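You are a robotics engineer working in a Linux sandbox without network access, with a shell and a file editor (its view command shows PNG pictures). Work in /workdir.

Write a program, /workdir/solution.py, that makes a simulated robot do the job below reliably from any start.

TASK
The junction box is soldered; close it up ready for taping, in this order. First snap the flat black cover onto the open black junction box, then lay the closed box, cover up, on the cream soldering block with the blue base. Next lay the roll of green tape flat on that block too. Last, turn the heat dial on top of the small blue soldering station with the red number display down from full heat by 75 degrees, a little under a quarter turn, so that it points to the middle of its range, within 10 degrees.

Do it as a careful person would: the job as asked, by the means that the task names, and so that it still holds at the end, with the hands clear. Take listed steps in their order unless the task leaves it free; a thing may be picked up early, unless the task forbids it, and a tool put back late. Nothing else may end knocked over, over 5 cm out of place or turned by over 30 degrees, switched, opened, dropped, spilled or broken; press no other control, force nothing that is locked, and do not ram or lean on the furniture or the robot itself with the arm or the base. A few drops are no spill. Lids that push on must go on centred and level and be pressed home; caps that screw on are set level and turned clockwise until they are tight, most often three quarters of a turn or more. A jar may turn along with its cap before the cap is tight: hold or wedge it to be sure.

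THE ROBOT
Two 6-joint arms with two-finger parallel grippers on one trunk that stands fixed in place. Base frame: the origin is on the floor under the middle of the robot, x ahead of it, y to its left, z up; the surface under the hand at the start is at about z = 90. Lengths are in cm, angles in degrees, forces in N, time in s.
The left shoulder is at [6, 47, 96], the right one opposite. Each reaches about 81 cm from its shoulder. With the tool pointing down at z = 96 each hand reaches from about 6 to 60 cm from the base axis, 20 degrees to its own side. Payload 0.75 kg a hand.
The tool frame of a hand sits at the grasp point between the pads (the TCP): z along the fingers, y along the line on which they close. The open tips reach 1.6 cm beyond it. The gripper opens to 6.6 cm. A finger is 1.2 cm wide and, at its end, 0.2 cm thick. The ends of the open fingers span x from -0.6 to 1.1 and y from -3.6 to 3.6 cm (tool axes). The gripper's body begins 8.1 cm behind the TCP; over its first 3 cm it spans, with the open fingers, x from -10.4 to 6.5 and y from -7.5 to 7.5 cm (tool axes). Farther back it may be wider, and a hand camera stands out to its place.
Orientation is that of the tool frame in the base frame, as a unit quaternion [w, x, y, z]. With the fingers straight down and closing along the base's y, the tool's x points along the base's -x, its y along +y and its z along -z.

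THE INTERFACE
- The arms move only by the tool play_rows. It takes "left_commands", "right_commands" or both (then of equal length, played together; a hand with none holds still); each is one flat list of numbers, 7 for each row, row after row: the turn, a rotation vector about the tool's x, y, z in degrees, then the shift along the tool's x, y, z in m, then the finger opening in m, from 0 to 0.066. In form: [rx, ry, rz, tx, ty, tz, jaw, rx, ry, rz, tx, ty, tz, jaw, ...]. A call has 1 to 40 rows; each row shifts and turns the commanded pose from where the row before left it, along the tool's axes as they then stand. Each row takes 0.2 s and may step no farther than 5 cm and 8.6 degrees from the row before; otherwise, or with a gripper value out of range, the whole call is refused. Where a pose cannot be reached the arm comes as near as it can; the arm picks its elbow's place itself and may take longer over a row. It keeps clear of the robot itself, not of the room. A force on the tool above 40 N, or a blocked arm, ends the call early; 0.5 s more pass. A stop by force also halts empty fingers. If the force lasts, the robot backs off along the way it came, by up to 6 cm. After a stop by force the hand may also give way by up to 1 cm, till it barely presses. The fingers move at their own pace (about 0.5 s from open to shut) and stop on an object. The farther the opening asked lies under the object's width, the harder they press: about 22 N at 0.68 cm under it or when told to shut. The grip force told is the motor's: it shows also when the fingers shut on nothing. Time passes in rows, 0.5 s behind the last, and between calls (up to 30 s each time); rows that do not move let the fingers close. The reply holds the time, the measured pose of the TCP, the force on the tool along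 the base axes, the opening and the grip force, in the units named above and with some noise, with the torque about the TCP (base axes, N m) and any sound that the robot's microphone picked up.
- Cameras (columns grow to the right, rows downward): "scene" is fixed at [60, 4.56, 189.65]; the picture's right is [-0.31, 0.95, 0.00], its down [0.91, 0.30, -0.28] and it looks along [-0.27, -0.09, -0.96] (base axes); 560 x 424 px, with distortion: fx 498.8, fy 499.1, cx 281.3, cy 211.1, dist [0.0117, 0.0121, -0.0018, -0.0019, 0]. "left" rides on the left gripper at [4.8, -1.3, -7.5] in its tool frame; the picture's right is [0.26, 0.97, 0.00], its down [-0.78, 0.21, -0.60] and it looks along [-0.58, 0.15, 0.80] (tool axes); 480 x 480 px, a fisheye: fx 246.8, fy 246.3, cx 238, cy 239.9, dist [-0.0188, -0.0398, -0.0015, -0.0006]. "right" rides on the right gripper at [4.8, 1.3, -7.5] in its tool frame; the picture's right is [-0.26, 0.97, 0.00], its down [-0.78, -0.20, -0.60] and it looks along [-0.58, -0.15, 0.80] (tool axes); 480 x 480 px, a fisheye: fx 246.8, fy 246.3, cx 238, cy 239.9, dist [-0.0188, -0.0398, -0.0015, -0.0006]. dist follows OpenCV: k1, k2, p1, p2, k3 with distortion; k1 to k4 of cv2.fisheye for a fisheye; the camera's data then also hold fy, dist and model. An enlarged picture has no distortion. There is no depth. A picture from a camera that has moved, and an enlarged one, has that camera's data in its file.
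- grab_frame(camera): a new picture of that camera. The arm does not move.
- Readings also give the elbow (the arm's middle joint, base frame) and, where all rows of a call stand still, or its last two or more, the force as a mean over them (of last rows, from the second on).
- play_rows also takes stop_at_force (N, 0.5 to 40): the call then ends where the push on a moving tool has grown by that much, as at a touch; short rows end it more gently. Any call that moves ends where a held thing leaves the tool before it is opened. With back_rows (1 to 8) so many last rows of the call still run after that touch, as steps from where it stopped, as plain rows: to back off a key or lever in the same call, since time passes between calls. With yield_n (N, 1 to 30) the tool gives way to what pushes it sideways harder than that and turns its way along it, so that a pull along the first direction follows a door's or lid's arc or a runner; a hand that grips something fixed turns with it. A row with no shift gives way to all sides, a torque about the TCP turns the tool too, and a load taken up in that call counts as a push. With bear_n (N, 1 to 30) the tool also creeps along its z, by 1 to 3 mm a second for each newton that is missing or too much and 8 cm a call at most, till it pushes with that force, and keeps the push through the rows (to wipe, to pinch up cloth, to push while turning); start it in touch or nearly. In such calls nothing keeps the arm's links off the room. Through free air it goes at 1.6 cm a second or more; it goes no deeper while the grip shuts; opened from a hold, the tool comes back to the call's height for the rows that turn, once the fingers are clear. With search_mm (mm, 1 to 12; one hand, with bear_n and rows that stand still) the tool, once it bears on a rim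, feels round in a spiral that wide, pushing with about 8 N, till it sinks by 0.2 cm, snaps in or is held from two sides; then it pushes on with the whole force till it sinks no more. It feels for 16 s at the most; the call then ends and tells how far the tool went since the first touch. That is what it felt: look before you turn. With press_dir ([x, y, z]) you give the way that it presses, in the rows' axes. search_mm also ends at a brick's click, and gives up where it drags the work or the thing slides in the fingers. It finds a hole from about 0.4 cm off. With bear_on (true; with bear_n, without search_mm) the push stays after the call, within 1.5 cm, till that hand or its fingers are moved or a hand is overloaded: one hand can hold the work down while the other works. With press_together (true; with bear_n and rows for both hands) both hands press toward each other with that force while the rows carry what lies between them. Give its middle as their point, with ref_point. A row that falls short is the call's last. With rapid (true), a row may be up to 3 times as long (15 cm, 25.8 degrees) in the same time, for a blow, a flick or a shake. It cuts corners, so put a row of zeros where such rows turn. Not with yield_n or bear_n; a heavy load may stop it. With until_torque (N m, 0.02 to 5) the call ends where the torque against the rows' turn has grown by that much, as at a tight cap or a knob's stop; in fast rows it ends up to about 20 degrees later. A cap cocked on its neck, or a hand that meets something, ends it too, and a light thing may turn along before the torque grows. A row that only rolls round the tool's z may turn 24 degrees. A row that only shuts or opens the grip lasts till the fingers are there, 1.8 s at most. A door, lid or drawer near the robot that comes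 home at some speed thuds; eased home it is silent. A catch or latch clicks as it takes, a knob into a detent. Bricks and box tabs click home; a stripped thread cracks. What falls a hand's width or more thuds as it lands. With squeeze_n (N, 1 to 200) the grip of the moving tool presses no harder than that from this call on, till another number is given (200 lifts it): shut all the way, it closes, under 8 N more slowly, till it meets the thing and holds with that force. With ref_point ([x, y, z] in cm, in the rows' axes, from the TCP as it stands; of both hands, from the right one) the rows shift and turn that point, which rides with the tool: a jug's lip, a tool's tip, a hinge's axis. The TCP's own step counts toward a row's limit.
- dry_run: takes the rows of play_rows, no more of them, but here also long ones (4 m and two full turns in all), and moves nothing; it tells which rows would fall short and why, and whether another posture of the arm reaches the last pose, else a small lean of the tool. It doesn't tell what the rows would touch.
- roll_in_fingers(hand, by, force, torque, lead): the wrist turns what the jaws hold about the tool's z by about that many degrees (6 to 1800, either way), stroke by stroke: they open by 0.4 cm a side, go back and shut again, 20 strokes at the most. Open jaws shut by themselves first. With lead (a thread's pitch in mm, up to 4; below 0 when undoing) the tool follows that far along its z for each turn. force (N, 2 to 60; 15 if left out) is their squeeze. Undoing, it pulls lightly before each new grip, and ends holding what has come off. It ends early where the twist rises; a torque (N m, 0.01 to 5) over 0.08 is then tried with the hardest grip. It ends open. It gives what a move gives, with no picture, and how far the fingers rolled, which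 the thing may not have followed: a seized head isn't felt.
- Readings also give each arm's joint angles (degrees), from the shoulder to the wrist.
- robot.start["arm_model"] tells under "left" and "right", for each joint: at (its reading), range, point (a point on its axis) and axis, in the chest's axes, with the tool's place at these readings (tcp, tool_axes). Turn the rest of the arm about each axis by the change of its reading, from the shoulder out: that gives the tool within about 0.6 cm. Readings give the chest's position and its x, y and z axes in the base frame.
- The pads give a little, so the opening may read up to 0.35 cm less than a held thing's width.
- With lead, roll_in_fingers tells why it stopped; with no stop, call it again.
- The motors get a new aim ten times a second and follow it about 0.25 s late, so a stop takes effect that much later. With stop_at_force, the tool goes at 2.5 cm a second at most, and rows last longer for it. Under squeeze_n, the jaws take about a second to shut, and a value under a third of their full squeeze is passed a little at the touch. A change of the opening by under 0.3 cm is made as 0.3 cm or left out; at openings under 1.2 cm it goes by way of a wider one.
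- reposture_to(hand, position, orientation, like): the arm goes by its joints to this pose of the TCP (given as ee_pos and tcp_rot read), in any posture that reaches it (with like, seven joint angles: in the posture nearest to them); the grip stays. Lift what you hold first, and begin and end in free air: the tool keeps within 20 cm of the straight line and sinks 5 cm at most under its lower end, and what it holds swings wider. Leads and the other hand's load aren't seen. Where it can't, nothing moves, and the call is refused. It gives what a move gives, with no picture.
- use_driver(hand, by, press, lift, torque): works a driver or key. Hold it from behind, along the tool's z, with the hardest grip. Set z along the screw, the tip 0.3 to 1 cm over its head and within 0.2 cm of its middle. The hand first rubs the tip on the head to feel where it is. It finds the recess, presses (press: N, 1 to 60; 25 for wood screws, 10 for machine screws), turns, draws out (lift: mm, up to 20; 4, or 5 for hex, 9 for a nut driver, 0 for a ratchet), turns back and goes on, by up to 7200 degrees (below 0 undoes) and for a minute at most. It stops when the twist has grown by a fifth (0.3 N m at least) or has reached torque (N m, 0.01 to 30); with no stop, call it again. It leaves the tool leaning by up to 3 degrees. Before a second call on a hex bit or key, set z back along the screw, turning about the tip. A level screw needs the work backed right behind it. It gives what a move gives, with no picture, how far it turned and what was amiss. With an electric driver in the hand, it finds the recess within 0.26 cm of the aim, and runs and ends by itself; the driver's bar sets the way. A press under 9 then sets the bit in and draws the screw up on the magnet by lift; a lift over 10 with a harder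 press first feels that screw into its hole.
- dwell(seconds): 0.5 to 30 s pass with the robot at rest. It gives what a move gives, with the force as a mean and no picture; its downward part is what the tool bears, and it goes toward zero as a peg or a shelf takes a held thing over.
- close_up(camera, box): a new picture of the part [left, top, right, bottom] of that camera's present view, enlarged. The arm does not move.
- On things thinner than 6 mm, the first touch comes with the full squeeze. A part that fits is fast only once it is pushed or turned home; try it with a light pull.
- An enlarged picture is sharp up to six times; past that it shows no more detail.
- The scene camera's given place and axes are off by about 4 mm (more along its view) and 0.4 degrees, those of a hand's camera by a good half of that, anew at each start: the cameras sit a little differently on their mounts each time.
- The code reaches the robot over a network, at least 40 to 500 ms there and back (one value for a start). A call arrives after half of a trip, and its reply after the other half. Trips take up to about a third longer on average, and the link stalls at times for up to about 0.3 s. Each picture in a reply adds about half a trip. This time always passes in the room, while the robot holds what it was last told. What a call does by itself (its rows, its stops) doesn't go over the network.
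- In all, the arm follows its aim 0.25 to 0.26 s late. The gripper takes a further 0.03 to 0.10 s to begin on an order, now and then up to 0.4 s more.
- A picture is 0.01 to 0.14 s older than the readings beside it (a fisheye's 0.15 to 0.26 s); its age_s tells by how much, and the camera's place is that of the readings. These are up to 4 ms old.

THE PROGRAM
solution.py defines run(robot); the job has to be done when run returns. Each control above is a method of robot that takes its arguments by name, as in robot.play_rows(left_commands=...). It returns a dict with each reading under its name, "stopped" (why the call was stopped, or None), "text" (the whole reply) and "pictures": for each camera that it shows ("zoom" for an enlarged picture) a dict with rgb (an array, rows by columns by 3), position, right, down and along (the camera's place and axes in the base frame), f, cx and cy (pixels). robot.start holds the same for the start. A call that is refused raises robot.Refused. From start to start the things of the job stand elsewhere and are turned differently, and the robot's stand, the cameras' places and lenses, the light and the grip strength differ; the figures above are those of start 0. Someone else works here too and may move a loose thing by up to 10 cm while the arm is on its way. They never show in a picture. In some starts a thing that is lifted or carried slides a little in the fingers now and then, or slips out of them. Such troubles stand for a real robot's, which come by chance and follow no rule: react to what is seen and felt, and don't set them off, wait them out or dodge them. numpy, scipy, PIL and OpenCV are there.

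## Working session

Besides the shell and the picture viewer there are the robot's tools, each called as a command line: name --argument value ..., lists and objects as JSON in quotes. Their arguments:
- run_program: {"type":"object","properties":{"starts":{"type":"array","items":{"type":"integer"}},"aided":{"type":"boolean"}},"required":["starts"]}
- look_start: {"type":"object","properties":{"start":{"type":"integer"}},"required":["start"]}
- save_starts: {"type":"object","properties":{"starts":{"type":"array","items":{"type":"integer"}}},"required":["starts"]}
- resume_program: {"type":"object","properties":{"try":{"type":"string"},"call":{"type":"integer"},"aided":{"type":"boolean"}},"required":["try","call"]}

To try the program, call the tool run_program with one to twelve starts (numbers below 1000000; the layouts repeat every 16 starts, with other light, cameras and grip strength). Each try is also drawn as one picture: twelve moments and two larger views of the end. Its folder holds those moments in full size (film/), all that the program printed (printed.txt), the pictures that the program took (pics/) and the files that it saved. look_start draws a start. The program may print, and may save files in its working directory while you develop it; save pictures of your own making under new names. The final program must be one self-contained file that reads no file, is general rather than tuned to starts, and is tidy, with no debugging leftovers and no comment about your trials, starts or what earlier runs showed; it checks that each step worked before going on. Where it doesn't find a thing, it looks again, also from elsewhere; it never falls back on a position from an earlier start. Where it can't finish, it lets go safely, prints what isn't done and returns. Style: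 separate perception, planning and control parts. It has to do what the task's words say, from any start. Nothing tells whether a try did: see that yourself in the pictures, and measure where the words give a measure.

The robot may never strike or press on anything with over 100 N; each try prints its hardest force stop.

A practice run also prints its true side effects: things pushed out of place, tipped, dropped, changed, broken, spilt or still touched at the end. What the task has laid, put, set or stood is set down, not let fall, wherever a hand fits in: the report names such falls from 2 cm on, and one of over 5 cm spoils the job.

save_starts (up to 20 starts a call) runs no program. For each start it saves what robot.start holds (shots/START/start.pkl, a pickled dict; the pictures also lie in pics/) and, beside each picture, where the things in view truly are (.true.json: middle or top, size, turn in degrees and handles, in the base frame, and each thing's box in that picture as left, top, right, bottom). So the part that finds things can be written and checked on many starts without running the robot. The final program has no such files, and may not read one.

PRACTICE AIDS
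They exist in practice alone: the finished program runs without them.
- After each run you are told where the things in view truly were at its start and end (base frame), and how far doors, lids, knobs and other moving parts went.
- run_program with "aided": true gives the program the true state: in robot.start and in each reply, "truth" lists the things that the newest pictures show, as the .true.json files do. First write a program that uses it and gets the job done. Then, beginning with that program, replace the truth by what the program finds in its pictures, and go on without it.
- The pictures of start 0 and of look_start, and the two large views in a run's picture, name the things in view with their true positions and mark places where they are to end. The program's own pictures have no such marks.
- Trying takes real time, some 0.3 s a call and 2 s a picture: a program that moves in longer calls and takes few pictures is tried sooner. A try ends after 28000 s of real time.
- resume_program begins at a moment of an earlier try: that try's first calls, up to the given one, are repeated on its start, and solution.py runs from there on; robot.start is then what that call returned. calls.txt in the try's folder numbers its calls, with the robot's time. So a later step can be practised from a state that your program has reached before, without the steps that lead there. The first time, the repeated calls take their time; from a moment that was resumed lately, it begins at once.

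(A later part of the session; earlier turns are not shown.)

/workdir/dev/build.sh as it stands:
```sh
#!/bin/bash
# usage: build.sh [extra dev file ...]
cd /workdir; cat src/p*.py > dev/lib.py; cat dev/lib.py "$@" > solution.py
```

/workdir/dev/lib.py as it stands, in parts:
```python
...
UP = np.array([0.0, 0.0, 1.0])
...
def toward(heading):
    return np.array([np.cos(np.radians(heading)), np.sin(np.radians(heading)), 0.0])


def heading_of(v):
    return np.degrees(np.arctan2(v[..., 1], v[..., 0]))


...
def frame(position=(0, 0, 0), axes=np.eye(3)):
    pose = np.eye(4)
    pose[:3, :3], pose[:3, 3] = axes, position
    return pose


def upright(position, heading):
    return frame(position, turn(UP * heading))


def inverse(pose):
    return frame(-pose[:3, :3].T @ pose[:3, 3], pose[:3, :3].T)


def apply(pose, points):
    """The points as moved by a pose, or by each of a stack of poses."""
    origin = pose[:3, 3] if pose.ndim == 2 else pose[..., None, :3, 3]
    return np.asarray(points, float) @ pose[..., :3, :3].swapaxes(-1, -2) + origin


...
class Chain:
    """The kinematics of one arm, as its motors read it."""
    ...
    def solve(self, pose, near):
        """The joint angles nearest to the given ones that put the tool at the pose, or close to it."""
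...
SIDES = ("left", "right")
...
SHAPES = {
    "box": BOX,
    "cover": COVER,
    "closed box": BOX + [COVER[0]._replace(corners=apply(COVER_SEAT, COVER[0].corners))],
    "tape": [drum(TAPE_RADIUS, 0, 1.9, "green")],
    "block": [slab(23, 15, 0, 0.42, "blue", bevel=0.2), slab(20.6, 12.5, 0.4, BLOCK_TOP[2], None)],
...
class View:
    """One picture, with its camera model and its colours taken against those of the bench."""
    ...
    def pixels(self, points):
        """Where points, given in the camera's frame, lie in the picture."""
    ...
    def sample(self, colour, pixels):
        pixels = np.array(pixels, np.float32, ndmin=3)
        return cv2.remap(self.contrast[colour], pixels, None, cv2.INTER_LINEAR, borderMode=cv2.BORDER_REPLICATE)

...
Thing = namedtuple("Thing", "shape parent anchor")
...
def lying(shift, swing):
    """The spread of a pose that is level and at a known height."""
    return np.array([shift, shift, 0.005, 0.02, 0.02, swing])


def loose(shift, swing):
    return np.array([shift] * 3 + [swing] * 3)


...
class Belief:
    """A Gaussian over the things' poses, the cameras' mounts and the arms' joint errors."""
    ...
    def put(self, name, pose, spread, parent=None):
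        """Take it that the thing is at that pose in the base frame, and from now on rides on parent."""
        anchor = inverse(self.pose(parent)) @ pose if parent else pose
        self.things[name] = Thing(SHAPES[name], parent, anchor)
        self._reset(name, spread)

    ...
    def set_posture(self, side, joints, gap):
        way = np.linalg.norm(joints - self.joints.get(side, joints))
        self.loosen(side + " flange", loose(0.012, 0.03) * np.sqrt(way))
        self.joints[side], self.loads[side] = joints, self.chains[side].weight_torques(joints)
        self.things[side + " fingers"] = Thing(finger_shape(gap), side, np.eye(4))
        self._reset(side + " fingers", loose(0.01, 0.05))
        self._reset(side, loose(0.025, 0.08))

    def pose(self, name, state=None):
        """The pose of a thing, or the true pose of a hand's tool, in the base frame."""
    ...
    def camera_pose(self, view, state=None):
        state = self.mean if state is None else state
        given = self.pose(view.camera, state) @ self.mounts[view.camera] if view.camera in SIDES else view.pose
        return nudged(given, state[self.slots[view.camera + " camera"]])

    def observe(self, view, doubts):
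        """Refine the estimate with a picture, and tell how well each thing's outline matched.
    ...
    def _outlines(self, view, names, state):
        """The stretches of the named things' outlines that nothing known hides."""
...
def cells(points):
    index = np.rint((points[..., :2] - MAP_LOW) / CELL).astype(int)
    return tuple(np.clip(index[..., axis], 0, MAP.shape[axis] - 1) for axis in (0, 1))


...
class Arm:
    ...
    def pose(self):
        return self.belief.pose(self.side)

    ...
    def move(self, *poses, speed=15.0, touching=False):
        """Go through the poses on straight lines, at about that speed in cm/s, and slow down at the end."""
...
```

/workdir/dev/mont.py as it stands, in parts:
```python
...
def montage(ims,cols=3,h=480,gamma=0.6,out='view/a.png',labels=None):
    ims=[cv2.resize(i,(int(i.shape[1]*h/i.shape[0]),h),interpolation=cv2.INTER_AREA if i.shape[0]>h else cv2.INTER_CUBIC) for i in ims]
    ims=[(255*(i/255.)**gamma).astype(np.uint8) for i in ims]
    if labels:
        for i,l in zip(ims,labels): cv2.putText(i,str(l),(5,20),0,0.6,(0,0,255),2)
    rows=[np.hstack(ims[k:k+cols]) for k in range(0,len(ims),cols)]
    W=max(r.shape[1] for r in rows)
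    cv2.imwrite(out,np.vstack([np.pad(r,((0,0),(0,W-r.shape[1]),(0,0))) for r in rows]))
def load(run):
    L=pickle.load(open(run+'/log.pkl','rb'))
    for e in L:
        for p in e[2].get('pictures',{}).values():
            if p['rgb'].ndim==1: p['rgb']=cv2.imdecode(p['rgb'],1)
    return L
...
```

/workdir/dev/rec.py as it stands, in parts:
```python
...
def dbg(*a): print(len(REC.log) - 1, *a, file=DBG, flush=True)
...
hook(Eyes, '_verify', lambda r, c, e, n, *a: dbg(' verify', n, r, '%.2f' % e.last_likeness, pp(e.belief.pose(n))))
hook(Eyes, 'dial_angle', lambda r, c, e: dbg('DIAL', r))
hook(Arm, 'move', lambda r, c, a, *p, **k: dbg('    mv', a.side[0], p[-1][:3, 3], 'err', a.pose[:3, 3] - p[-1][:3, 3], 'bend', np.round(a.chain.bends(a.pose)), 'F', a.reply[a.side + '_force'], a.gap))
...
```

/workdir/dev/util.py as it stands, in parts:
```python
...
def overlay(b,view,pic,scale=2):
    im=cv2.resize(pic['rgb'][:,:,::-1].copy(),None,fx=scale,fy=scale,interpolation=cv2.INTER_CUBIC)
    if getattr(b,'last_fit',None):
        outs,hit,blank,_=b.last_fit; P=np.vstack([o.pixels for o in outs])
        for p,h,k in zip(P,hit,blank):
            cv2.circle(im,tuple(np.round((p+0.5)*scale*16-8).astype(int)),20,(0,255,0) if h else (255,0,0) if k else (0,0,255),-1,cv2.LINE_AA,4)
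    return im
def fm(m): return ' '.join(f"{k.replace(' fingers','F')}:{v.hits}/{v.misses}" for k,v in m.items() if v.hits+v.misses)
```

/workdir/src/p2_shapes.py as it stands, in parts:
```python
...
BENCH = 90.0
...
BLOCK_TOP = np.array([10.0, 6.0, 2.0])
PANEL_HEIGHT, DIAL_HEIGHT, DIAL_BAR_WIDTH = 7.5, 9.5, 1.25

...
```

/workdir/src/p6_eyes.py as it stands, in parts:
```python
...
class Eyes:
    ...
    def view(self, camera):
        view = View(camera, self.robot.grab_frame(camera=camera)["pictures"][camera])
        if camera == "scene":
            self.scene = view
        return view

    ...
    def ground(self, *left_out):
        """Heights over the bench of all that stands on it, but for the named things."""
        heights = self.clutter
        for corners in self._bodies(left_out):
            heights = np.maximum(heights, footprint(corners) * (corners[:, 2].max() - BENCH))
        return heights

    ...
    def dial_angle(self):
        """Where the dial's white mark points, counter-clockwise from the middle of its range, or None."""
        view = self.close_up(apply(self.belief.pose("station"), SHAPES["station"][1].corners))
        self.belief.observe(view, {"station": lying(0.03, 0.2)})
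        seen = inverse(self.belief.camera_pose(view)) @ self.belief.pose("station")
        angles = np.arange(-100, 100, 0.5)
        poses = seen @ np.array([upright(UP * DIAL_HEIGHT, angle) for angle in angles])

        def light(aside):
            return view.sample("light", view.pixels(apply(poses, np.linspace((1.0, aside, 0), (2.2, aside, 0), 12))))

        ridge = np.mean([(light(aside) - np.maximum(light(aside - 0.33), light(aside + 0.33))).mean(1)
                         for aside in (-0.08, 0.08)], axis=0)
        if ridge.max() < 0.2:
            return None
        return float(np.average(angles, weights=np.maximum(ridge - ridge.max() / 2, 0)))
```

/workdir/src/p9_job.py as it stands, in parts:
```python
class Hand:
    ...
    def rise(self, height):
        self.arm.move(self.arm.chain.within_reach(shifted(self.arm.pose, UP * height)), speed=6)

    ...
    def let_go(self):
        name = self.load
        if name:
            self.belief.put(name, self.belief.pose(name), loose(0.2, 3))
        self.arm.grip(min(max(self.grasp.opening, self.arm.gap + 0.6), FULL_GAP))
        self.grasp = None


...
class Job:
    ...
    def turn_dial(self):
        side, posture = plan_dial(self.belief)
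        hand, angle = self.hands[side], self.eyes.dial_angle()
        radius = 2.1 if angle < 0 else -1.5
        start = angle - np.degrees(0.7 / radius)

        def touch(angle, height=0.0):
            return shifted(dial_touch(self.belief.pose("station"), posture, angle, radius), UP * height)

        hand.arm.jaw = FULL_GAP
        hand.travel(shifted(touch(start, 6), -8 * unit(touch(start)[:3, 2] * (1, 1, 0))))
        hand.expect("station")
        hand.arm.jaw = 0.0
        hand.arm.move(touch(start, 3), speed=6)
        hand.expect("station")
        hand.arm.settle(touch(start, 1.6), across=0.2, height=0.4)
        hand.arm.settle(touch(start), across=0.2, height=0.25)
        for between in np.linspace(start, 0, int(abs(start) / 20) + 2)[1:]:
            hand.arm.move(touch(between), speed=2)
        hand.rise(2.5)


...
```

View /workdir/runs/016_start9/film.png

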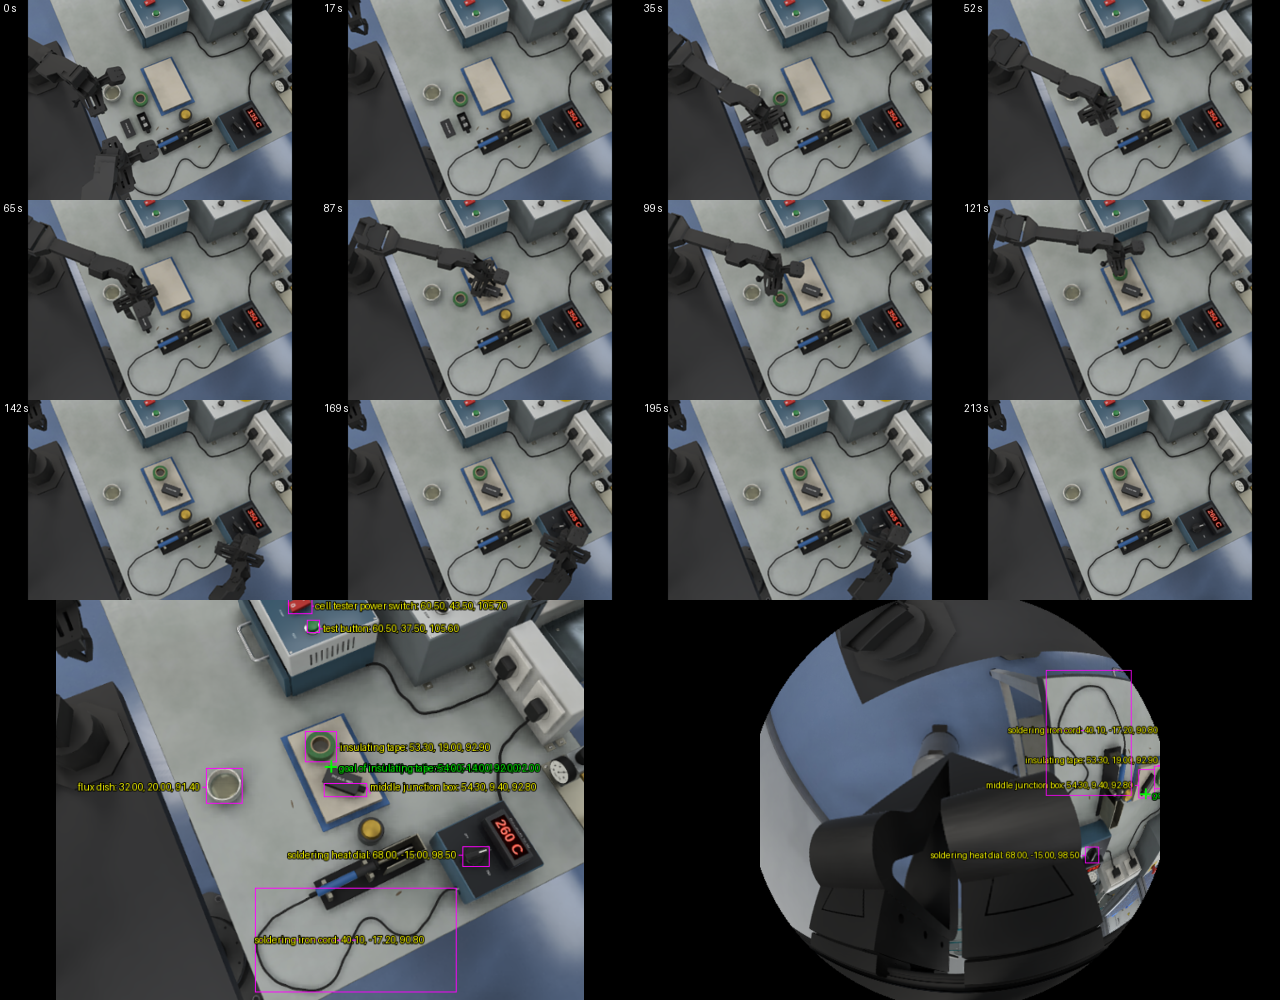

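```bash
cd /workdir; cat dev/mont.py; cat >> dev/util.py <<'E'
def restore(run,L=None):
    """yields (index, belief-before-observe, view, doubts) for each recorded observation"""
    L=L or load(run); S=pickle.load(open(run+'/beliefs.pkl','rb'))
    for i,mean,cov,slots,things,d,white in S:
        b=Belief(L[0][2])
        last=[e[2] for e in L[:i+1] if 'left_ee_pos' in e[2]][-1]
        for side in SIDES:
            w,x,y,z=last[side+'_tcp_rot']; read=frame(last[side+'_ee_pos'],Rotation.from_quat([x,y,z,w]).as_matrix())
            b.set_posture(side,b.chains[side].solve(read,np.array(last[side+'_joint angles'])[Chain.MOVING]),last[side+'_finger_gap'])
        b.mean,b.cov,b.slots=mean.copy(),cov.copy(),dict(slots)
        for k,(p,a) in things.items():
            if k in SHAPES: b.things[k]=Thing(SHAPES[k],p,a)
        cam,pic=list(L[i][2]['pictures'].items())[0] if L[i][2].get('pictures') else (None,None)
        yield i,b,(lambda cam=cam,pic=pic,white=white: View('scene' if cam=='zoom' else cam,pic,white)),pic,d
E
cat > dev/d1.py <<'E'
from util import *
run=sys.argv[1]; ids=[int(a) for a in sys.argv[2:]]; ims=[]
for i,b,v,pic,d in restore(run):
    if i in ids:
        v=v(); b.observe(v,d); seen=inverse(b.camera_pose(v))@b.pose('station')
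        c=v.pixels(apply(seen,(0,0,8.5))); s=4
        im=(255*(pic['rgb'][:,:,::-1]/255.)**0.5).astype(np.uint8); x0,y0=(c-75).astype(int)
        im=cv2.resize(im[y0:y0+150,x0:x0+150],None,fx=s,fy=s,interpolation=cv2.INTER_CUBIC)
        for P,col in [([(0,0,9.5)],(0,0,255)),([2.5*toward(a)+UP*8.1 for a in range(0,360,30)],(0,255,0))]:
            for p in v.pixels(apply(seen,P)): cv2.circle(im,tuple(np.round((p-(x0,y0)+.5)*s).astype(int)),2,col,-1)
        ims.append(im); print(pic['rgb'].shape,pic['f'])
cv2.imwrite('view/a.png',np.hstack(ims))
E
python3 dev/d1.py runs/016_start9 86 144 && python3 dev/mont.py runs/016_start9 2 480 89 91 && ls -t view | head -3
```

```text
import pickle,cv2,numpy as np,sys
def montage(ims,cols=3,h=480,gamma=0.6,out='view/a.png',labels=None):
    ims=[cv2.resize(i,(int(i.shape[1]*h/i.shape[0]),h),interpolation=cv2.INTER_AREA if i.shape[0]>h else cv2.INTER_CUBIC) for i in ims]
    ims=[(255*(i/255.)**gamma).astype(np.uint8) for i in ims]
    if labels:
        for i,l in zip(ims,labels): cv2.putText(i,str(l),(5,20),0,0.6,(0,0,255),2)
    rows=[np.hstack(ims[k:k+cols]) for k in range(0,len(ims),cols)]
    W=max(r.shape[1] for r in rows)
    cv2.imwrite(out,np.vstack([np.pad(r,((0,0),(0,W-r.shape[1]),(0,0))) for r in rows]))
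def load(run):
    L=pickle.load(open(run+'/log.pkl','rb'))
    for e in L:
        for p in e[2].get('pictures',{}).values():
            if p['rgb'].ndim==1: p['rgb']=cv2.imdecode(p['rgb'],1)
    return L
def pic_of(e): return list(e[2]['pictures'].values())[0]
if __name__=='__main__':
    L=load(sys.argv[1])
    ids=[int(x) for x in sys.argv[4:]]
    montage([pic_of(L[i])['rgb'][:,:,::-1] for i in ids],int(sys.argv[2]),int(sys.argv[3]),labels=ids)
(420, 560, 3) 1772.2
(420, 560, 3) 1772.2
a.png
b.png
scenes3.png
```

```bash
cd /workdir; cp view/a.png view/b.png; python3 dev/d1.py runs/016_start9 86 144
```

```text
(420, 560, 3) 1772.2
(420, 560, 3) 1772.2
```

View /workdir/view/a.png

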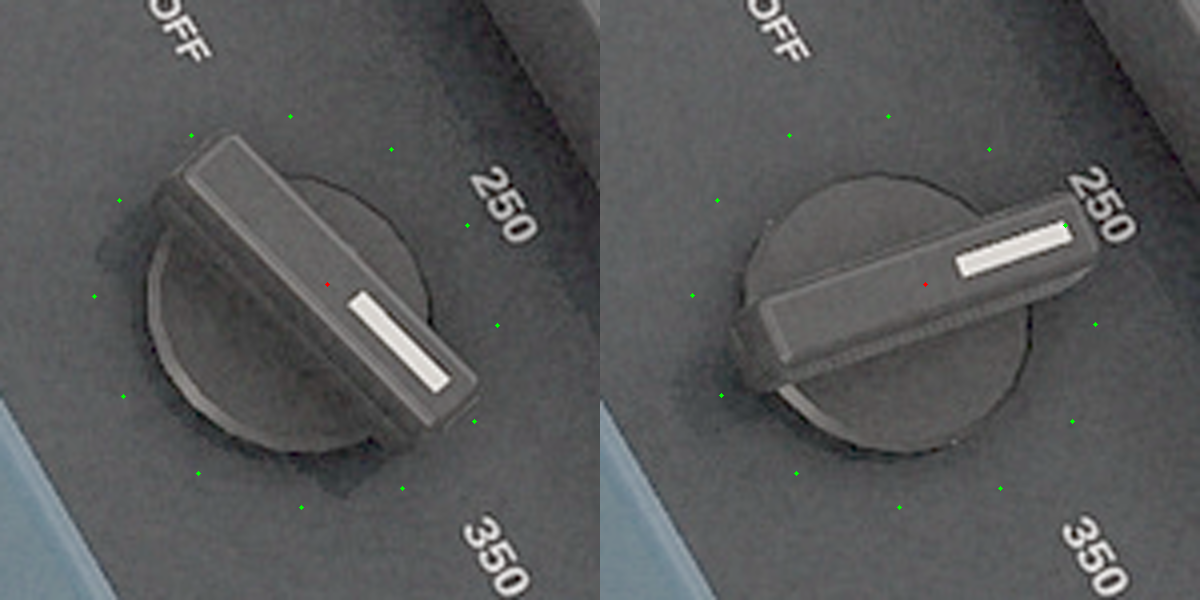

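View /workdir/view/b.png

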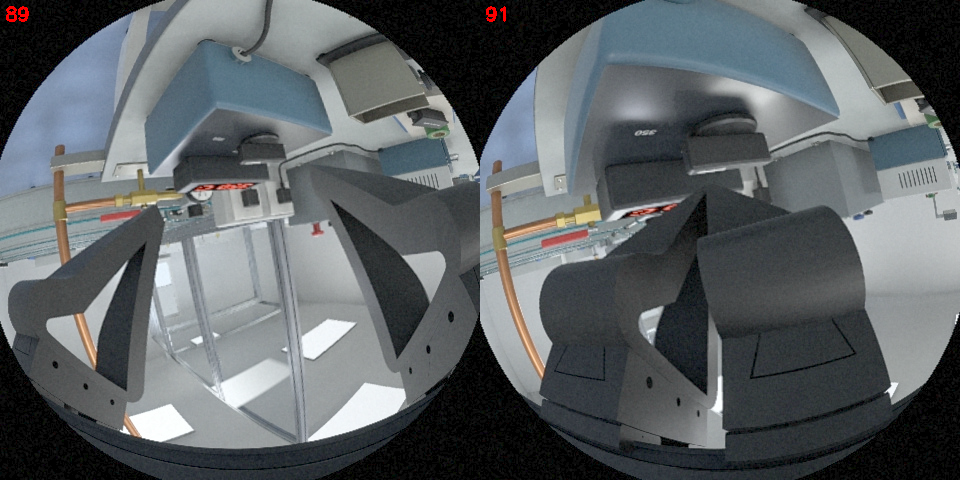

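```bash
cd /workdir; python3 - <<'E'
s=open('src/p6_eyes.py').read()
old=s[s.index("        angles = np.arange(-100, 100, 0.5)"):]
new='''        grid = np.insert(np.mgrid[-80:81, -80:81].T * 0.03, 2, DIAL_HEIGHT, axis=-1)
        light = np.exp(view.sample("light", view.pixels(apply(seen, grid))))
        labels, count = ndimage.label(light > np.percentile(light, (50, 99.5)).mean())
        for patch in (grid[labels == label][:, :2] for label in range(1, count + 1)):
            spreads, axes = np.linalg.eigh(np.cov(patch.T, bias=True))
            along = axes[:, 1] @ patch.mean(0)
            if np.allclose(12 * spreads, (0.1, 2.0), rtol=0.4, atol=0.12) and abs(abs(along) - 1.08) < 0.5:
                self.last_pivot = patch.mean(0) - 1.08 * axes[:, 1] * np.sign(along), np.sqrt(12 * spreads)  # DEV
                return float(heading_of(axes[:, 1] * along))
        return None


'''
open('src/p6_eyes.py','w').write(s.replace(old,new))
s=open('src/p2_shapes.py').read()
s=s.replace("7.5, 9.5, 1.25","7.5, 9.5, 1.05")
open('src/p2_shapes.py','w').write(s)
s=open('src/p9_job.py').read()
s=s.replace("radius = 2.1 if angle < 0 else -1.5","radius = 1.6 if angle < 0 else -1.4")
old=s[s.index("        for between in np.linspace(start, 0,"):s.index("        hand.rise(2.5)")]
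new='''        aim = start
        for _ in range(12):
            remaining = -angle * np.sign(radius)
            if remaining < 2 or abs(aim - angle) > 45:
                break
            aim += np.sign(radius) * np.clip(0.8 * remaining, 3, 25)
            hand.arm.move(touch(aim), speed=2, touching=True)
            angle = self.eyes.dial_angle()
            if angle is None:
                break
        hand.arm.move(touch(aim - np.degrees(0.4 / radius)), speed=3, touching=True)
'''
s=s.replace(old,new)
s=s.replace('''            self.belief.put(name, self.belief.pose(name), loose(0.2, 3))
''','''            pose = self.belief.pose(name)
            height = BENCH + self.eyes.ground(name)[cells(pose[:3, 3])]
            self.belief.put(name, upright((*pose[:2, 3], height), heading_of(pose[:3, 0])), lying(0.3, 4))
''')
open('src/p9_job.py','w').write(s)
s=open('dev/rec.py').read()
s=s.replace("dbg('DIAL', r))","dbg('DIAL', r and round(r, 1), getattr(e, 'last_pivot', 0), 'true', [t.get('now') for t in REC.log[-1][2].get('truth', []) if 'heat dial' in t['name']]))")
open('dev/rec.py','w').write(s)
E
dev/build.sh dev/rec.py
cat > dev/s.sh <<'E'
#!/bin/bash
# short summary of runs: s.sh runs/0NN*
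for r in "$@"; do echo "== $r"; grep -E "PLAN|SETBACK|!!|DIAL|False|Error|cpu|NOTE" $r/debug.txt | sed -e 's/  */ /g' -e 's/array//g' | cut -c1-150; done
E
cat > dev/l.sh <<'E'
#!/bin/bash
# l.sh run from to
awk -v a=$2 -v b=$3 '$1>=a && $1<=b' $1/debug.txt | sed -e 's/  */ /g' -e "s/('held', array(/H/" -e 's/\[ /[/g' -e 's/, /,/g' -e 's/0\.\([0-9]\)/.\1/g;s/\([0-9]\)\.\([0-9]*\)XX//' >/dev/null
awk -v a=$2 -v b=$3 '$1>=a && $1<=b' $1/debug.txt | sed -e 's/  */ /g' -e "s/('held', array(/H/" -e 's/\[ /[/g' -e 's/, /,/g' -e 's/ bend \[[^]]*\]//' | cut -c1-${4:-200}
E
chmod +x dev/*.sh; python3 - <<'E'
import sys; sys.path.insert(0,'/workdir/dev')
from mont import *
L=load('/workdir/runs/016_start9'); print([t for t in L[144][2].get('truth',[]) if 'dial' in t['name']]); print([t for t in L[48][2].get('truth',[]) if 'junction' in t['name']]); print(L[47][2].keys())
E
```

```text
[{'name': 'soldering heat dial', 'centre': [68.0, -15.0, 98.5], 'handles': [[68.0, -15.0, 99.1]], 'moves': 'turns', 'axis': [0.0, 0.0, -1.0], 'pivot': [68.0, -15.0, 97.5], 'now': 7.1, 'shut_open': [-75.0, 75.0]}]
[{'name': 'middle junction box', 'centre': [38.6, 3.0, 92.7], 'size': [8.5, 3.6, 1.7], 'yaw': -92.0, 'tilt': 0, 'foot_top_z': [91.8, 93.5]}, {'name': 'middle junction box lid', 'centre': [38.6, 3.8, 93.6], 'size': [7.3, 3.9, 0.7], 'yaw': -91.0, 'tilt': 0, 'foot_top_z': [93.3, 94.0]}]
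dict_keys(['stopped', 'text', 'clock', 'left_ee_pos', 'left_tcp_rot', 'left_force', 'left_moment', 'left_finger_gap', 'left_grasp_force', 'left_joint angles', 'left_elbow', 'right_ee_pos', 'right_tcp_rot', 'right_force', 'right_moment', 'right_finger_gap', 'right_grasp_force', 'right_joint angles', 'right_elbow', "left joints allow a turn about the tool's z of", 'chest position', 'chest axes', 'truth', 'pictures'])
```

run_program --starts '[0,1,2,3]' --aided true

```text
start 0: the program ran to its end; ended at 324 s after 198 calls; force stops 1, the hardest at 40 N; side effects: none; picture: runs/017_start0/film.png
truly, at the start (base frame, cm): middle junction box middle [39.9, 0.6, 90.8], turned -167.0 degrees; soldering block top [57.5, 14.7, 92.0], turned -91.0 degrees; insulating tape middle [43.8, 25.3, 90.9], turned 168.0 degrees; soldering heat dial middle [68.0, -15.0, 98.5], turned to 75.0 degrees (shut -75.0, open 75.0); flux dish middle [32.0, 20.0, 91.4], turned -90.0 degrees; middle junction box lid middle [32.0, 4.0, 90.3], turned -90.0 degrees; soldering iron middle [48.8, -8.3, 95.0], turned -90.0 degrees; soldering iron cord middle [40.1, -17.2, 90.8]; soldering iron stand middle [50.8, -8.5, 93.6], turned -90.0 degrees; soldering block middle [57.5, 14.7, 91.0], turned -91.0 degrees; soldering tip cleaner middle [54.5, -1.5, 92.1], turned -90.0 degrees; test button middle [60.5, 37.5, 105.6], slid to -0.0 (shut 0.0, open 0.5); grey bench drawer middle [40.2, 15.0, 73.9], slid to 0.0 (shut 0.0, open 36.0)
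truly, at the end (base frame, cm): middle junction box middle [56.7, 11.2, 92.8], turned 133.0 degrees; soldering block top [57.5, 14.7, 92.0], turned -91.0 degrees; insulating tape middle [56.7, 18.7, 92.9], turned -170.0 degrees; soldering heat dial middle [68.0, -15.0, 98.5], turned to 75.0 degrees (shut -75.0, open 75.0); flux dish middle [32.0, 20.0, 91.4], turned -90.0 degrees; soldering iron cord middle [40.1, -17.2, 90.8]; test button middle [60.5, 37.5, 105.6], slid to -0.0 (shut 0.0, open 0.5)
truly, parts that move: soldering heat dial turns from -75 (shut) to 75 (open) degrees: 75 at the start, 75 to 75 on the way, 75 at the end; test button slides from 0 (shut) to 5 (open) mm: -0 at the start, -0 to -0 on the way, -0 at the end; grey bench drawer slides from 0 (shut) to 360 (open) mm: 0 at the start, 0 to 0 on the way, 0 at the end; cell tester power switch turns from 8 (shut) to -8 (open) degrees: 8 at the start, 8 to 8 on the way, 8 at the end; cell tester drawer slides from 0 (shut) to 165 (open) mm: 0 at the start, 0 to 0 on the way, 0 at the end; cell tester probe bars slides from 0 (shut) to 16 (open) mm: -0 at the start, -0 to -0 on the way, -0 at the end
Setback: the box is not where it should be
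Setback: the left arm stopped: stopped in row 8 (left hand): the force on the tool passed its limit at 40 N (the readings are from after the stop); the commanded pose is now the measured one
Setback: the tape is not to be seen
Setback: the tape is not to be seen
Setback: the tape is not to be seen
Setback: the tape is not to be seen
Not done: lay the tape on the block.
Not done: turn the dial to the middle.

start 1: the program ran to its end; ended at 370 s after 203 calls; force stops 0; side effects: none; picture: runs/017_start1/film.png
truly, at the start (base frame, cm): middle junction box middle [40.3, 1.4, 90.8], turned -131.0 degrees; soldering block top [54.0, 14.0, 92.0], turned -92.0 degrees; insulating tape middle [39.9, 18.7, 90.9], turned -178.0 degrees; soldering heat dial middle [68.0, -15.0, 98.5], turned to 75.0 degrees (shut -75.0, open 75.0); middle junction box lid middle [32.0, 4.0, 90.3], turned -90.0 degrees; flux dish middle [32.0, 20.0, 91.4], turned -90.0 degrees; soldering iron cord middle [40.1, -17.2, 90.8]; soldering iron middle [48.7, -8.3, 95.0], turned -90.0 degrees; soldering iron stand middle [50.7, -8.5, 93.6], turned -90.0 degrees; soldering block middle [54.0, 14.0, 91.0], turned -92.0 degrees; soldering tip cleaner middle [54.5, -1.5, 92.1], turned -90.0 degrees; grey bench drawer middle [40.2, 15.0, 73.9], slid to 0.0 (shut 0.0, open 36.0); test button middle [60.5, 37.5, 105.6], slid to -0.0 (shut 0.0, open 0.5)
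truly, at the end (base frame, cm): middle junction box middle [53.9, 9.9, 92.8], turned -47.0 degrees; soldering block top [54.0, 14.0, 92.0], turned -92.0 degrees; insulating tape middle [53.1, 19.1, 92.9], turned -161.0 degrees; soldering heat dial middle [68.0, -15.0, 98.5], turned to 1.1 degrees (shut -75.0, open 75.0); flux dish middle [32.0, 20.0, 91.4], turned -90.0 degrees; soldering iron cord middle [40.1, -17.2, 90.8]
truly, parts that move: soldering heat dial turns from -75 (shut) to 75 (open) degrees: 75 at the start, 1.1 to 75 on the way, 1.1 at the end; grey bench drawer slides from 0 (shut) to 360 (open) mm: 0 at the start, 0 to 0 on the way, 0 at the end; test button slides from 0 (shut) to 5 (open) mm: -0 at the start, -0 to -0 on the way, -0 at the end; cell tester power switch turns from 8 (shut) to -8 (open) degrees: 8 at the start, 8 to 8 on the way, 8 at the end; cell tester drawer slides from 0 (shut) to 165 (open) mm: 0 at the start, 0 to 0 on the way, 0 at the end; cell tester probe bars slides from 0 (shut) to 16 (open) mm: -0 at the start, -0 to -0 on the way, -0 at the end; air valve lever turns from 0 (shut) to 90 (open) degrees: 90 at the start, 90 to 90 on the way, 90 at the end
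Setback: the cover did not snap on

start 2: the program ran to its end; ended at 175 s after 94 calls; force stops 1, the hardest at 40 N; side effects: none; picture: runs/017_start2/film.png
truly, at the start (base frame, cm): middle junction box middle [39.6, -1.2, 90.8], turned 13.0 degrees; soldering block top [57.3, 11.4, 92.0], turned 79.0 degrees; insulating tape middle [41.0, 11.8, 90.9], turned -81.0 degrees; soldering heat dial middle [68.0, -20.0, 98.5], turned to 75.0 degrees (shut -75.0, open 75.0); flux dish middle [32.0, 15.0, 91.4], turned -90.0 degrees; soldering iron middle [48.7, -13.3, 95.0], turned -90.0 degrees; soldering iron cord middle [40.1, -22.2, 90.8]; middle junction box lid middle [32.0, -1.0, 90.3], turned -90.0 degrees; soldering iron stand middle [50.7, -13.5, 93.6], turned -90.0 degrees; soldering tip cleaner middle [54.5, -6.5, 92.1], turned -90.0 degrees; soldering block middle [57.3, 11.4, 91.0], turned 79.0 degrees; test button middle [60.5, 32.5, 105.6], slid to -0.0 (shut 0.0, open 0.5); cell tester power switch middle [60.5, 38.5, 105.7], turned to 8.0 degrees (shut 8.0, open -8.0); grey bench drawer middle [40.2, 10.0, 73.9], slid to 0.0 (shut 0.0, open 36.0); cell tester drawer middle [60.2, 42.5, 93.1], slid to 0.0 (shut 0.0, open 16.5); soldering station middle [71.5, -20.0, 95.1], turned -90.0 degrees
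truly, at the end (base frame, cm): middle junction box middle [39.6, -1.2, 90.8], turned 13.0 degrees; soldering block top [57.3, 11.4, 92.0], turned 79.0 degrees; insulating tape middle [41.0, 11.8, 90.9], turned -81.0 degrees; soldering heat dial middle [68.0, -20.0, 98.5], turned to 75.0 degrees (shut -75.0, open 75.0); soldering iron cord middle [39.7, -23.6, 90.8]; flux dish middle [32.0, 15.0, 91.4], turned -90.0 degrees; soldering iron middle [47.4, -15.8, 95.0], turned -78.0 degrees; cell tester power switch middle [60.5, 38.5, 105.7], turned to 8.0 degrees (shut 8.0, open -8.0); test button middle [60.5, 32.5, 105.6], slid to -0.0 (shut 0.0, open 0.5)
truly, parts that move: soldering heat dial turns from -75 (shut) to 75 (open) degrees: 75 at the start, 75 to 75 on the way, 75 at the end; test button slides from 0 (shut) to 5 (open) mm: -0 at the start, -0 to -0 on the way, -0 at the end; cell tester power switch turns from 8 (shut) to -8 (open) degrees: 8 at the start, 8 to 8 on the way, 8 at the end; grey bench drawer slides from 0 (shut) to 360 (open) mm: 0 at the start, 0 to 0 on the way, 0 at the end; cell tester drawer slides from 0 (shut) to 165 (open) mm: 0 at the start, 0 to 0 on the way, 0 at the end
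Setback: the cover is not where it should be
Setback: the right arm stopped: right hand out of reach, approached as far as the arm can
Setback: the cover is not where it should be
Setback: the right arm stopped: stopped in row 24 (right hand): the force on the tool passed its limit at 40 N (the readings are from after the stop); the commanded pose is now the measured one
Setback: the cover is not where it should be
Setback: the cover is not where it should be
Setback: the cover is not where it should be
Setback: the cover is not where it should be
Setback: the cover is not where it should be
Not done: snap the cover onto the box.
Not done: lay the closed box on the block.
Not done: lay the tape on the block.
Not done: turn the dial to the middle.

start 3: the program ran to its end; ended at 234 s after 141 calls; force stops 0; side effects: none; picture: runs/017_start3/film.png
truly, at the start (base frame, cm): middle junction box middle [41.3, 18.4, 90.8], turned 165.0 degrees; soldering block top [59.3, 20.7, 92.0], turned 82.0 degrees; insulating tape middle [41.1, 34.1, 90.9], turned -26.0 degrees; soldering heat dial middle [68.0, -10.0, 98.5], turned to 75.0 degrees (shut -75.0, open 75.0); flux dish middle [32.0, 25.0, 91.4], turned -90.0 degrees; middle junction box lid middle [32.0, 9.0, 90.3], turned -90.0 degrees; soldering iron middle [48.8, -3.3, 95.0], turned -90.0 degrees; test button middle [60.5, 42.5, 105.6], slid to -0.0 (shut 0.0, open 0.5); soldering block middle [59.3, 20.7, 91.0], turned 82.0 degrees; soldering tip cleaner middle [54.5, 3.5, 92.1], turned -90.0 degrees; soldering iron stand middle [50.8, -3.5, 93.6], turned -90.0 degrees; grey bench drawer middle [40.2, 20.0, 73.9], slid to 0.0 (shut 0.0, open 36.0); soldering iron cord middle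 [40.1, -12.2, 90.8]
truly, at the end (base frame, cm): middle junction box middle [58.3, 17.1, 92.8], turned 128.0 degrees; soldering block top [59.3, 20.7, 92.0], turned 82.0 degrees; insulating tape middle [59.6, 23.2, 92.9], turned -8.0 degrees; soldering heat dial middle [68.0, -10.0, 98.5], turned to 0.4 degrees (shut -75.0, open 75.0); flux dish middle [32.0, 25.0, 91.4], turned -90.0 degrees; test button middle [60.5, 42.5, 105.6], slid to -0.0 (shut 0.0, open 0.5); soldering iron cord middle [40.1, -12.2, 90.8]
truly, parts that move: soldering heat dial turns from -75 (shut) to 75 (open) degrees: 75 at the start, 0.4 to 75 on the way, 0.4 at the end; test button slides from 0 (shut) to 5 (open) mm: -0 at the start, -0 to -0 on the way, -0 at the end; grey bench drawer slides from 0 (shut) to 360 (open) mm: 0 at the start, 0 to 0 on the way, 0 at the end; cell tester power switch turns from 8 (shut) to -8 (open) degrees: 8 at the start, 8 to 8 on the way, 8 at the end; cell tester drawer slides from 0 (shut) to 165 (open) mm: 0 at the start, 0 to 0 on the way, 0 at the end; stop button slides from 0 (shut) to 5 (open) mm: -0 at the start, -0 to -0 on the way, -0 at the end; cell tester probe bars slides from 0 (shut) to 16 (open) mm: -0 at the start, -0 to -0 on the way, -0 at the end; air valve lever turns from 0 (shut) to 90 (open) degrees: 90 at the start, 90 to 90 on the way, 90 at the end
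```

```bash
cd /workdir; dev/s.sh runs/017_start{0,1,2,3} | cut -c1-130
```

```text
== runs/017_start0
12 PLAN cover cost 0.8 right lean 26 tip [0. 0. 0.08] open 5.2 to (39.73,0.73,91.37 h12 t0)
24 SETBACK the box is not where it should be
38 verify box False -0.00 (40.43,1.10,90.00 h-168 t0)
40 PLAN cover cost 1.0 left lean 18 tip [0. 0. 0.08] open 5.2 to (40.49,10.51,91.56 h-174 t11)
85 !! None stopped in row 8 (left hand): the force on the tool passed its limit at 40 N (the readings are from after the stop); th
85 SETBACK the left arm stopped: stopped in row 8 (left hand): the force on the tool passed its limit at 40 N (the readings are fr
100 PLAN cover cost 0.6 left lean 18 tip [0. 0. 0.08] open 5.2 to (41.46,9.70,91.45 h-173 t8)
123 !! snap None
132 PLAN closed box cost 1.6 left lean 33 tip [0. 0. 0.6] open 5.2 to (57.68,10.66,91.98 h133 t0)
157 PLAN tape cost 1.1 left lean 18 tip [1.22 2.21 0.5 ] open 2.5 to (57.03,18.61,91.99 h13 t0)
181 verify tape False 1.00 (57.15,18.59,92.01 h11 t0)
183 verify tape False 1.00 (57.09,18.46,92.01 h0 t0)
183 SETBACK the tape is not to be seen
188 verify tape False 1.00 (57.09,18.46,92.02 h0 t0)
188 SETBACK the tape is not to be seen
193 verify tape False 1.00 (57.09,18.46,92.02 h0 t0)
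193 SETBACK the tape is not to be seen
198 verify tape False 1.00 (57.09,18.45,92.02 h0 t0)
198 SETBACK the tape is not to be seen
198 cpu 52.664976146
== runs/017_start1
12 PLAN cover cost 1.5 right lean 26 tip [1. 0. 0.08] open 5.2 to (39.80,3.07,91.37 h48 t0)
81 SETBACK the cover did not snap on
93 PLAN cover cost 3.8 right lean 26 tip [1. 0. 0.08] open 4.7 to (39.69,2.15,91.36 h45 t0)
117 !! snap None
126 PLAN closed box cost 4.5 left lean 26 tip [0. 0. 0.6] open 5.2 to (53.13,10.46,92.00 h-48 t0)
152 PLAN tape cost 0.7 left lean 10 tip [1.05 2.31 0.5 ] open 2.5 to (53.06,18.88,92.00 h12 t0)
176 DIAL -75.2 (([ 0.13, -0.13]), ([0.25, 1.43])) true [75.0]
176 PLAN dial right 45.0 56.0
177 DIAL -75.1 (([ 0.13, -0.13]), ([0.25, 1.44])) true [75.0]
185 DIAL -70.8 (([ 0.12, -0.12]), ([0.25, 1.44])) true [70.8]
187 DIAL -45.1 (([ 0.12, -0.13]), ([0.25, 1.44])) true [45.3]
189 DIAL -24.6 (([ 0.12, -0.13]), ([0.25, 1.45])) true [24.7]
191 DIAL -9.6 (([ 0.12, -0.13]), ([0.25, 1.44])) true [9.5]
193 DIAL -1.4 (([ 0.13, -0.12]), ([0.25, 1.43])) true [1.2]
203 DIAL -1.2 (([ 0.14, -0.12]), ([0.25, 1.44])) true [1.1]
203 cpu 38.707258691
== runs/017_start2
12 PLAN cover cost 4.6 right lean 33 tip [0. 0. 0.08] open 4.7 to (38.62,-1.71,91.37 h13 t0)
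14 SETBACK the cover is not where it should be
15 SETBACK the right arm stopped: right hand out of reach, approached as far as the arm can
24 PLAN cover cost 4.6 right lean 10 tip [-1. 0. 0.08] open 4.7 to (38.54,-1.80,91.37 h14 t0)
26 SETBACK the cover is not where it should be
35 PLAN cover cost 4.5 right lean 10 tip [-1. 0. 0.08] open 4.7 to (38.54,-1.81,91.37 h14 t0)
36 !! None stopped in row 24 (right hand): the force on the tool passed its limit at 40 N (the readings are from after the stop); 
36 SETBACK the right arm stopped: stopped in row 24 (right hand): the force on the tool passed its limit at 40 N (the readings are
45 PLAN cover cost 3.1 right lean 10 tip [0. 0. 0.08] open 5.2 to (38.42,-1.87,91.37 h14 t0)
47 SETBACK the cover is not where it should be
56 PLAN cover cost 3.1 right lean 10 tip [0. 0. 0.08] open 5.2 to (38.42,-1.85,91.36 h13 t0)
58 SETBACK the cover is not where it should be
67 PLAN cover cost 3.0 right lean 10 tip [0. 0. 0.08] open 5.2 to (38.45,-1.93,91.36 h14 t0)
69 SETBACK the cover is not where it should be
78 PLAN cover cost 3.0 right lean 10 tip [0. 0. 0.08] open 5.2 to (38.44,-1.95,91.36 h14 t0)
80 SETBACK the cover is not where it should be
89 PLAN cover cost 2.9 right lean 10 tip [0. 0. 0.08] open 5.2 to (38.43,-1.97,91.36 h14 t0)
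91 SETBACK the cover is not where it should be
94 cpu 56.41785021
== runs/017_start3
12 PLAN cover cost 0.3 left lean 10 tip [0. 0. 0.08] open 5.2 to (41.59,18.04,91.37 h165 t0)
31 !! snap None
42 PLAN closed box cost 1.0 left lean 26 tip [0. 0. 0.6] open 5.2 to (58.37,16.70,92.00 h128 t0)
70 PLAN tape cost 1.0 left lean 18 tip [1.22 2.21 0.5 ] open 2.5 to (59.32,23.67,92.02 h23 t0)
93 DIAL -75.1 (([ 0.07, -0.01]), ([0.27, 1.47])) true [75.0]
93 PLAN dial right 44.99999999999999 63.999999999999986
94 DIAL -75.1 (([ 0.07, -0.01]), ([0.27, 1.47])) true [75.0]
103 DIAL None (([ 0.07, -0.01]), ([0.27, 1.47])) true [75.0]
113 DIAL -75.0 (([ 0.06, -0.02]), ([0.27, 1.46])) true [75.0]
113 PLAN dial right 44.99999999999999 63.999999999999986
114 DIAL -75.1 (([ 0.07, -0.02]), ([0.27, 1.46])) true [75.0]
123 DIAL -75.1 (([-0. , -0.01]), ([0.27, 1.45])) true [75.0]
125 DIAL -64.8 (([-0.01, -0.01]), ([0.28, 1.45])) true [64.9]
127 DIAL -29.9 (([-0. , -0.01]), ([0.27, 1.46])) true [30.0]
129 DIAL -10.8 (([ 0.01, -0.01]), ([0.27, 1.45])) true [10.4]
130 !! click None
131 DIAL -0.7 (([ 0.01, -0.01]), ([0.27, 1.46])) true [0.5]
141 DIAL -0.2 (([0.06, 0. ]), ([0.27, 1.45])) true [0.4]
141 cpu 36.889001814
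```

```bash
cd /workdir; dev/l.sh runs/017_start2 1 6 150; dev/l.sh runs/017_start2 13 15 170;  dev/l.sh runs/017_start2 25 26 170; cat > dev/o.py <<'E'
from util import *
# o.py run cols h ids : overlay of predicted (yellow) and fitted outlines
run=sys.argv[1]; ids=[int(a) for a in sys.argv[4:]]; ims={}
for i,b,v,pic,d in restore(run):
    if i in ids and i not in ims:
        v=v(); pre=b._outlines(v,list(b.things),b.mean); m=b.observe(v,d); print(i,fm(m)); im=overlay(b,v,pic)
        for o in pre:
            for p in o.pixels: cv2.circle(im,tuple(np.round((p+.5)*2).astype(int)),1,(0,255,255),-1)
        ims[i]=im
montage(list(ims.values()),int(sys.argv[2]),int(sys.argv[3]),labels=list(ims))
E
python3 dev/o.py runs/017_start2 2 640 14 26
```

```text
1 mv l [31.29 16.69 112.68] err [-0.02 0.04 0.05] F [-10.7,12.8,-13.0] 6.6
2 mv l [21.85 39.95 117.57] err [-0.64 0.41 0.1 ] F [8.2,-5.5,9.6] 6.6
3 see left ['left fingers'] leftF:47/0/0 chi 0 [0. -0. 0. -0. 0. -0.] 
4 mv r [31.4 -16.42 112.6 ] err [0.04 -0. -0.01] F [-11.1,-14.0,-12.4] 6.6
5 mv r [21.83 -39.95 117.57] err [-0.58 -0.33 0.44] F [6.3,5.8,9.6] 6.6
6 see right ['right fingers'] rightF:47/0/0 chi 1 [0. -0. -0. 0. 0. 0.] 
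13 mv r [31.71 -1.56 99.85] err [0.35 -0.15 2.83] F [8.2,3.4,37.1] 4.74
14 see right ['cover'] leftF:2/0/2 rightF:47/0/0 block:4/11/2 tape:0/18/0 box:7/1/32 cover:0/60/1 chi 53 [0. 0. 0. 0. 0. 0.] 
14 see right ['cover'] leftF:3/1/0 rightF:47/0/0 block:4/12/1 tape:0/17/0 box:2/3/37 cover:0/58/0 chi 45 [0. 0. 0. 0. 0. 0.] 
14 see right ['cover'] leftF:3/1/0 rightF:47/0/0 block:4/12/1 tape:0/17/0 box:2/3/37 cover:0/58/0 chi 45 [0. 0. 0. 0. 0. 0.] 
14 SETBACK the cover is not where it should be
15 SETBACK the right arm stopped: right hand out of reach,approached as far as the arm can
25 mv r [31.63 -1.95 99.77] err [-0.09 0. 0.65] F [9.2,11.2,32.7] 4.58
26 see right ['cover'] leftF:1/2/0 rightF:42/0/0 block:0/28/0 tape:0/12/0 box:17/0/23 cover:0/55/0 chi 46 [0. 0. 0. 0. 0. 0.] 
26 see right ['cover'] leftF:1/2/0 rightF:42/0/0 block:0/28/0 tape:0/12/0 box:17/0/23 cover:0/55/0 chi 46 [0. 0. 0. 0. 0. 0.] 
26 see right ['cover'] leftF:1/2/0 rightF:42/0/0 block:0/28/0 tape:0/12/0 box:17/0/23 cover:0/55/0 chi 46 [0. 0. 0. 0. 0. 0.] 
26 SETBACK the cover is not where it should be
14 leftF:0/4 rightF:47/0 block:3/12 tape:0/17 box:3/0 cover:1/47
26 leftF:1/2 rightF:42/0 block:0/28 tape:0/11 box:19/0 cover:0/56
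```

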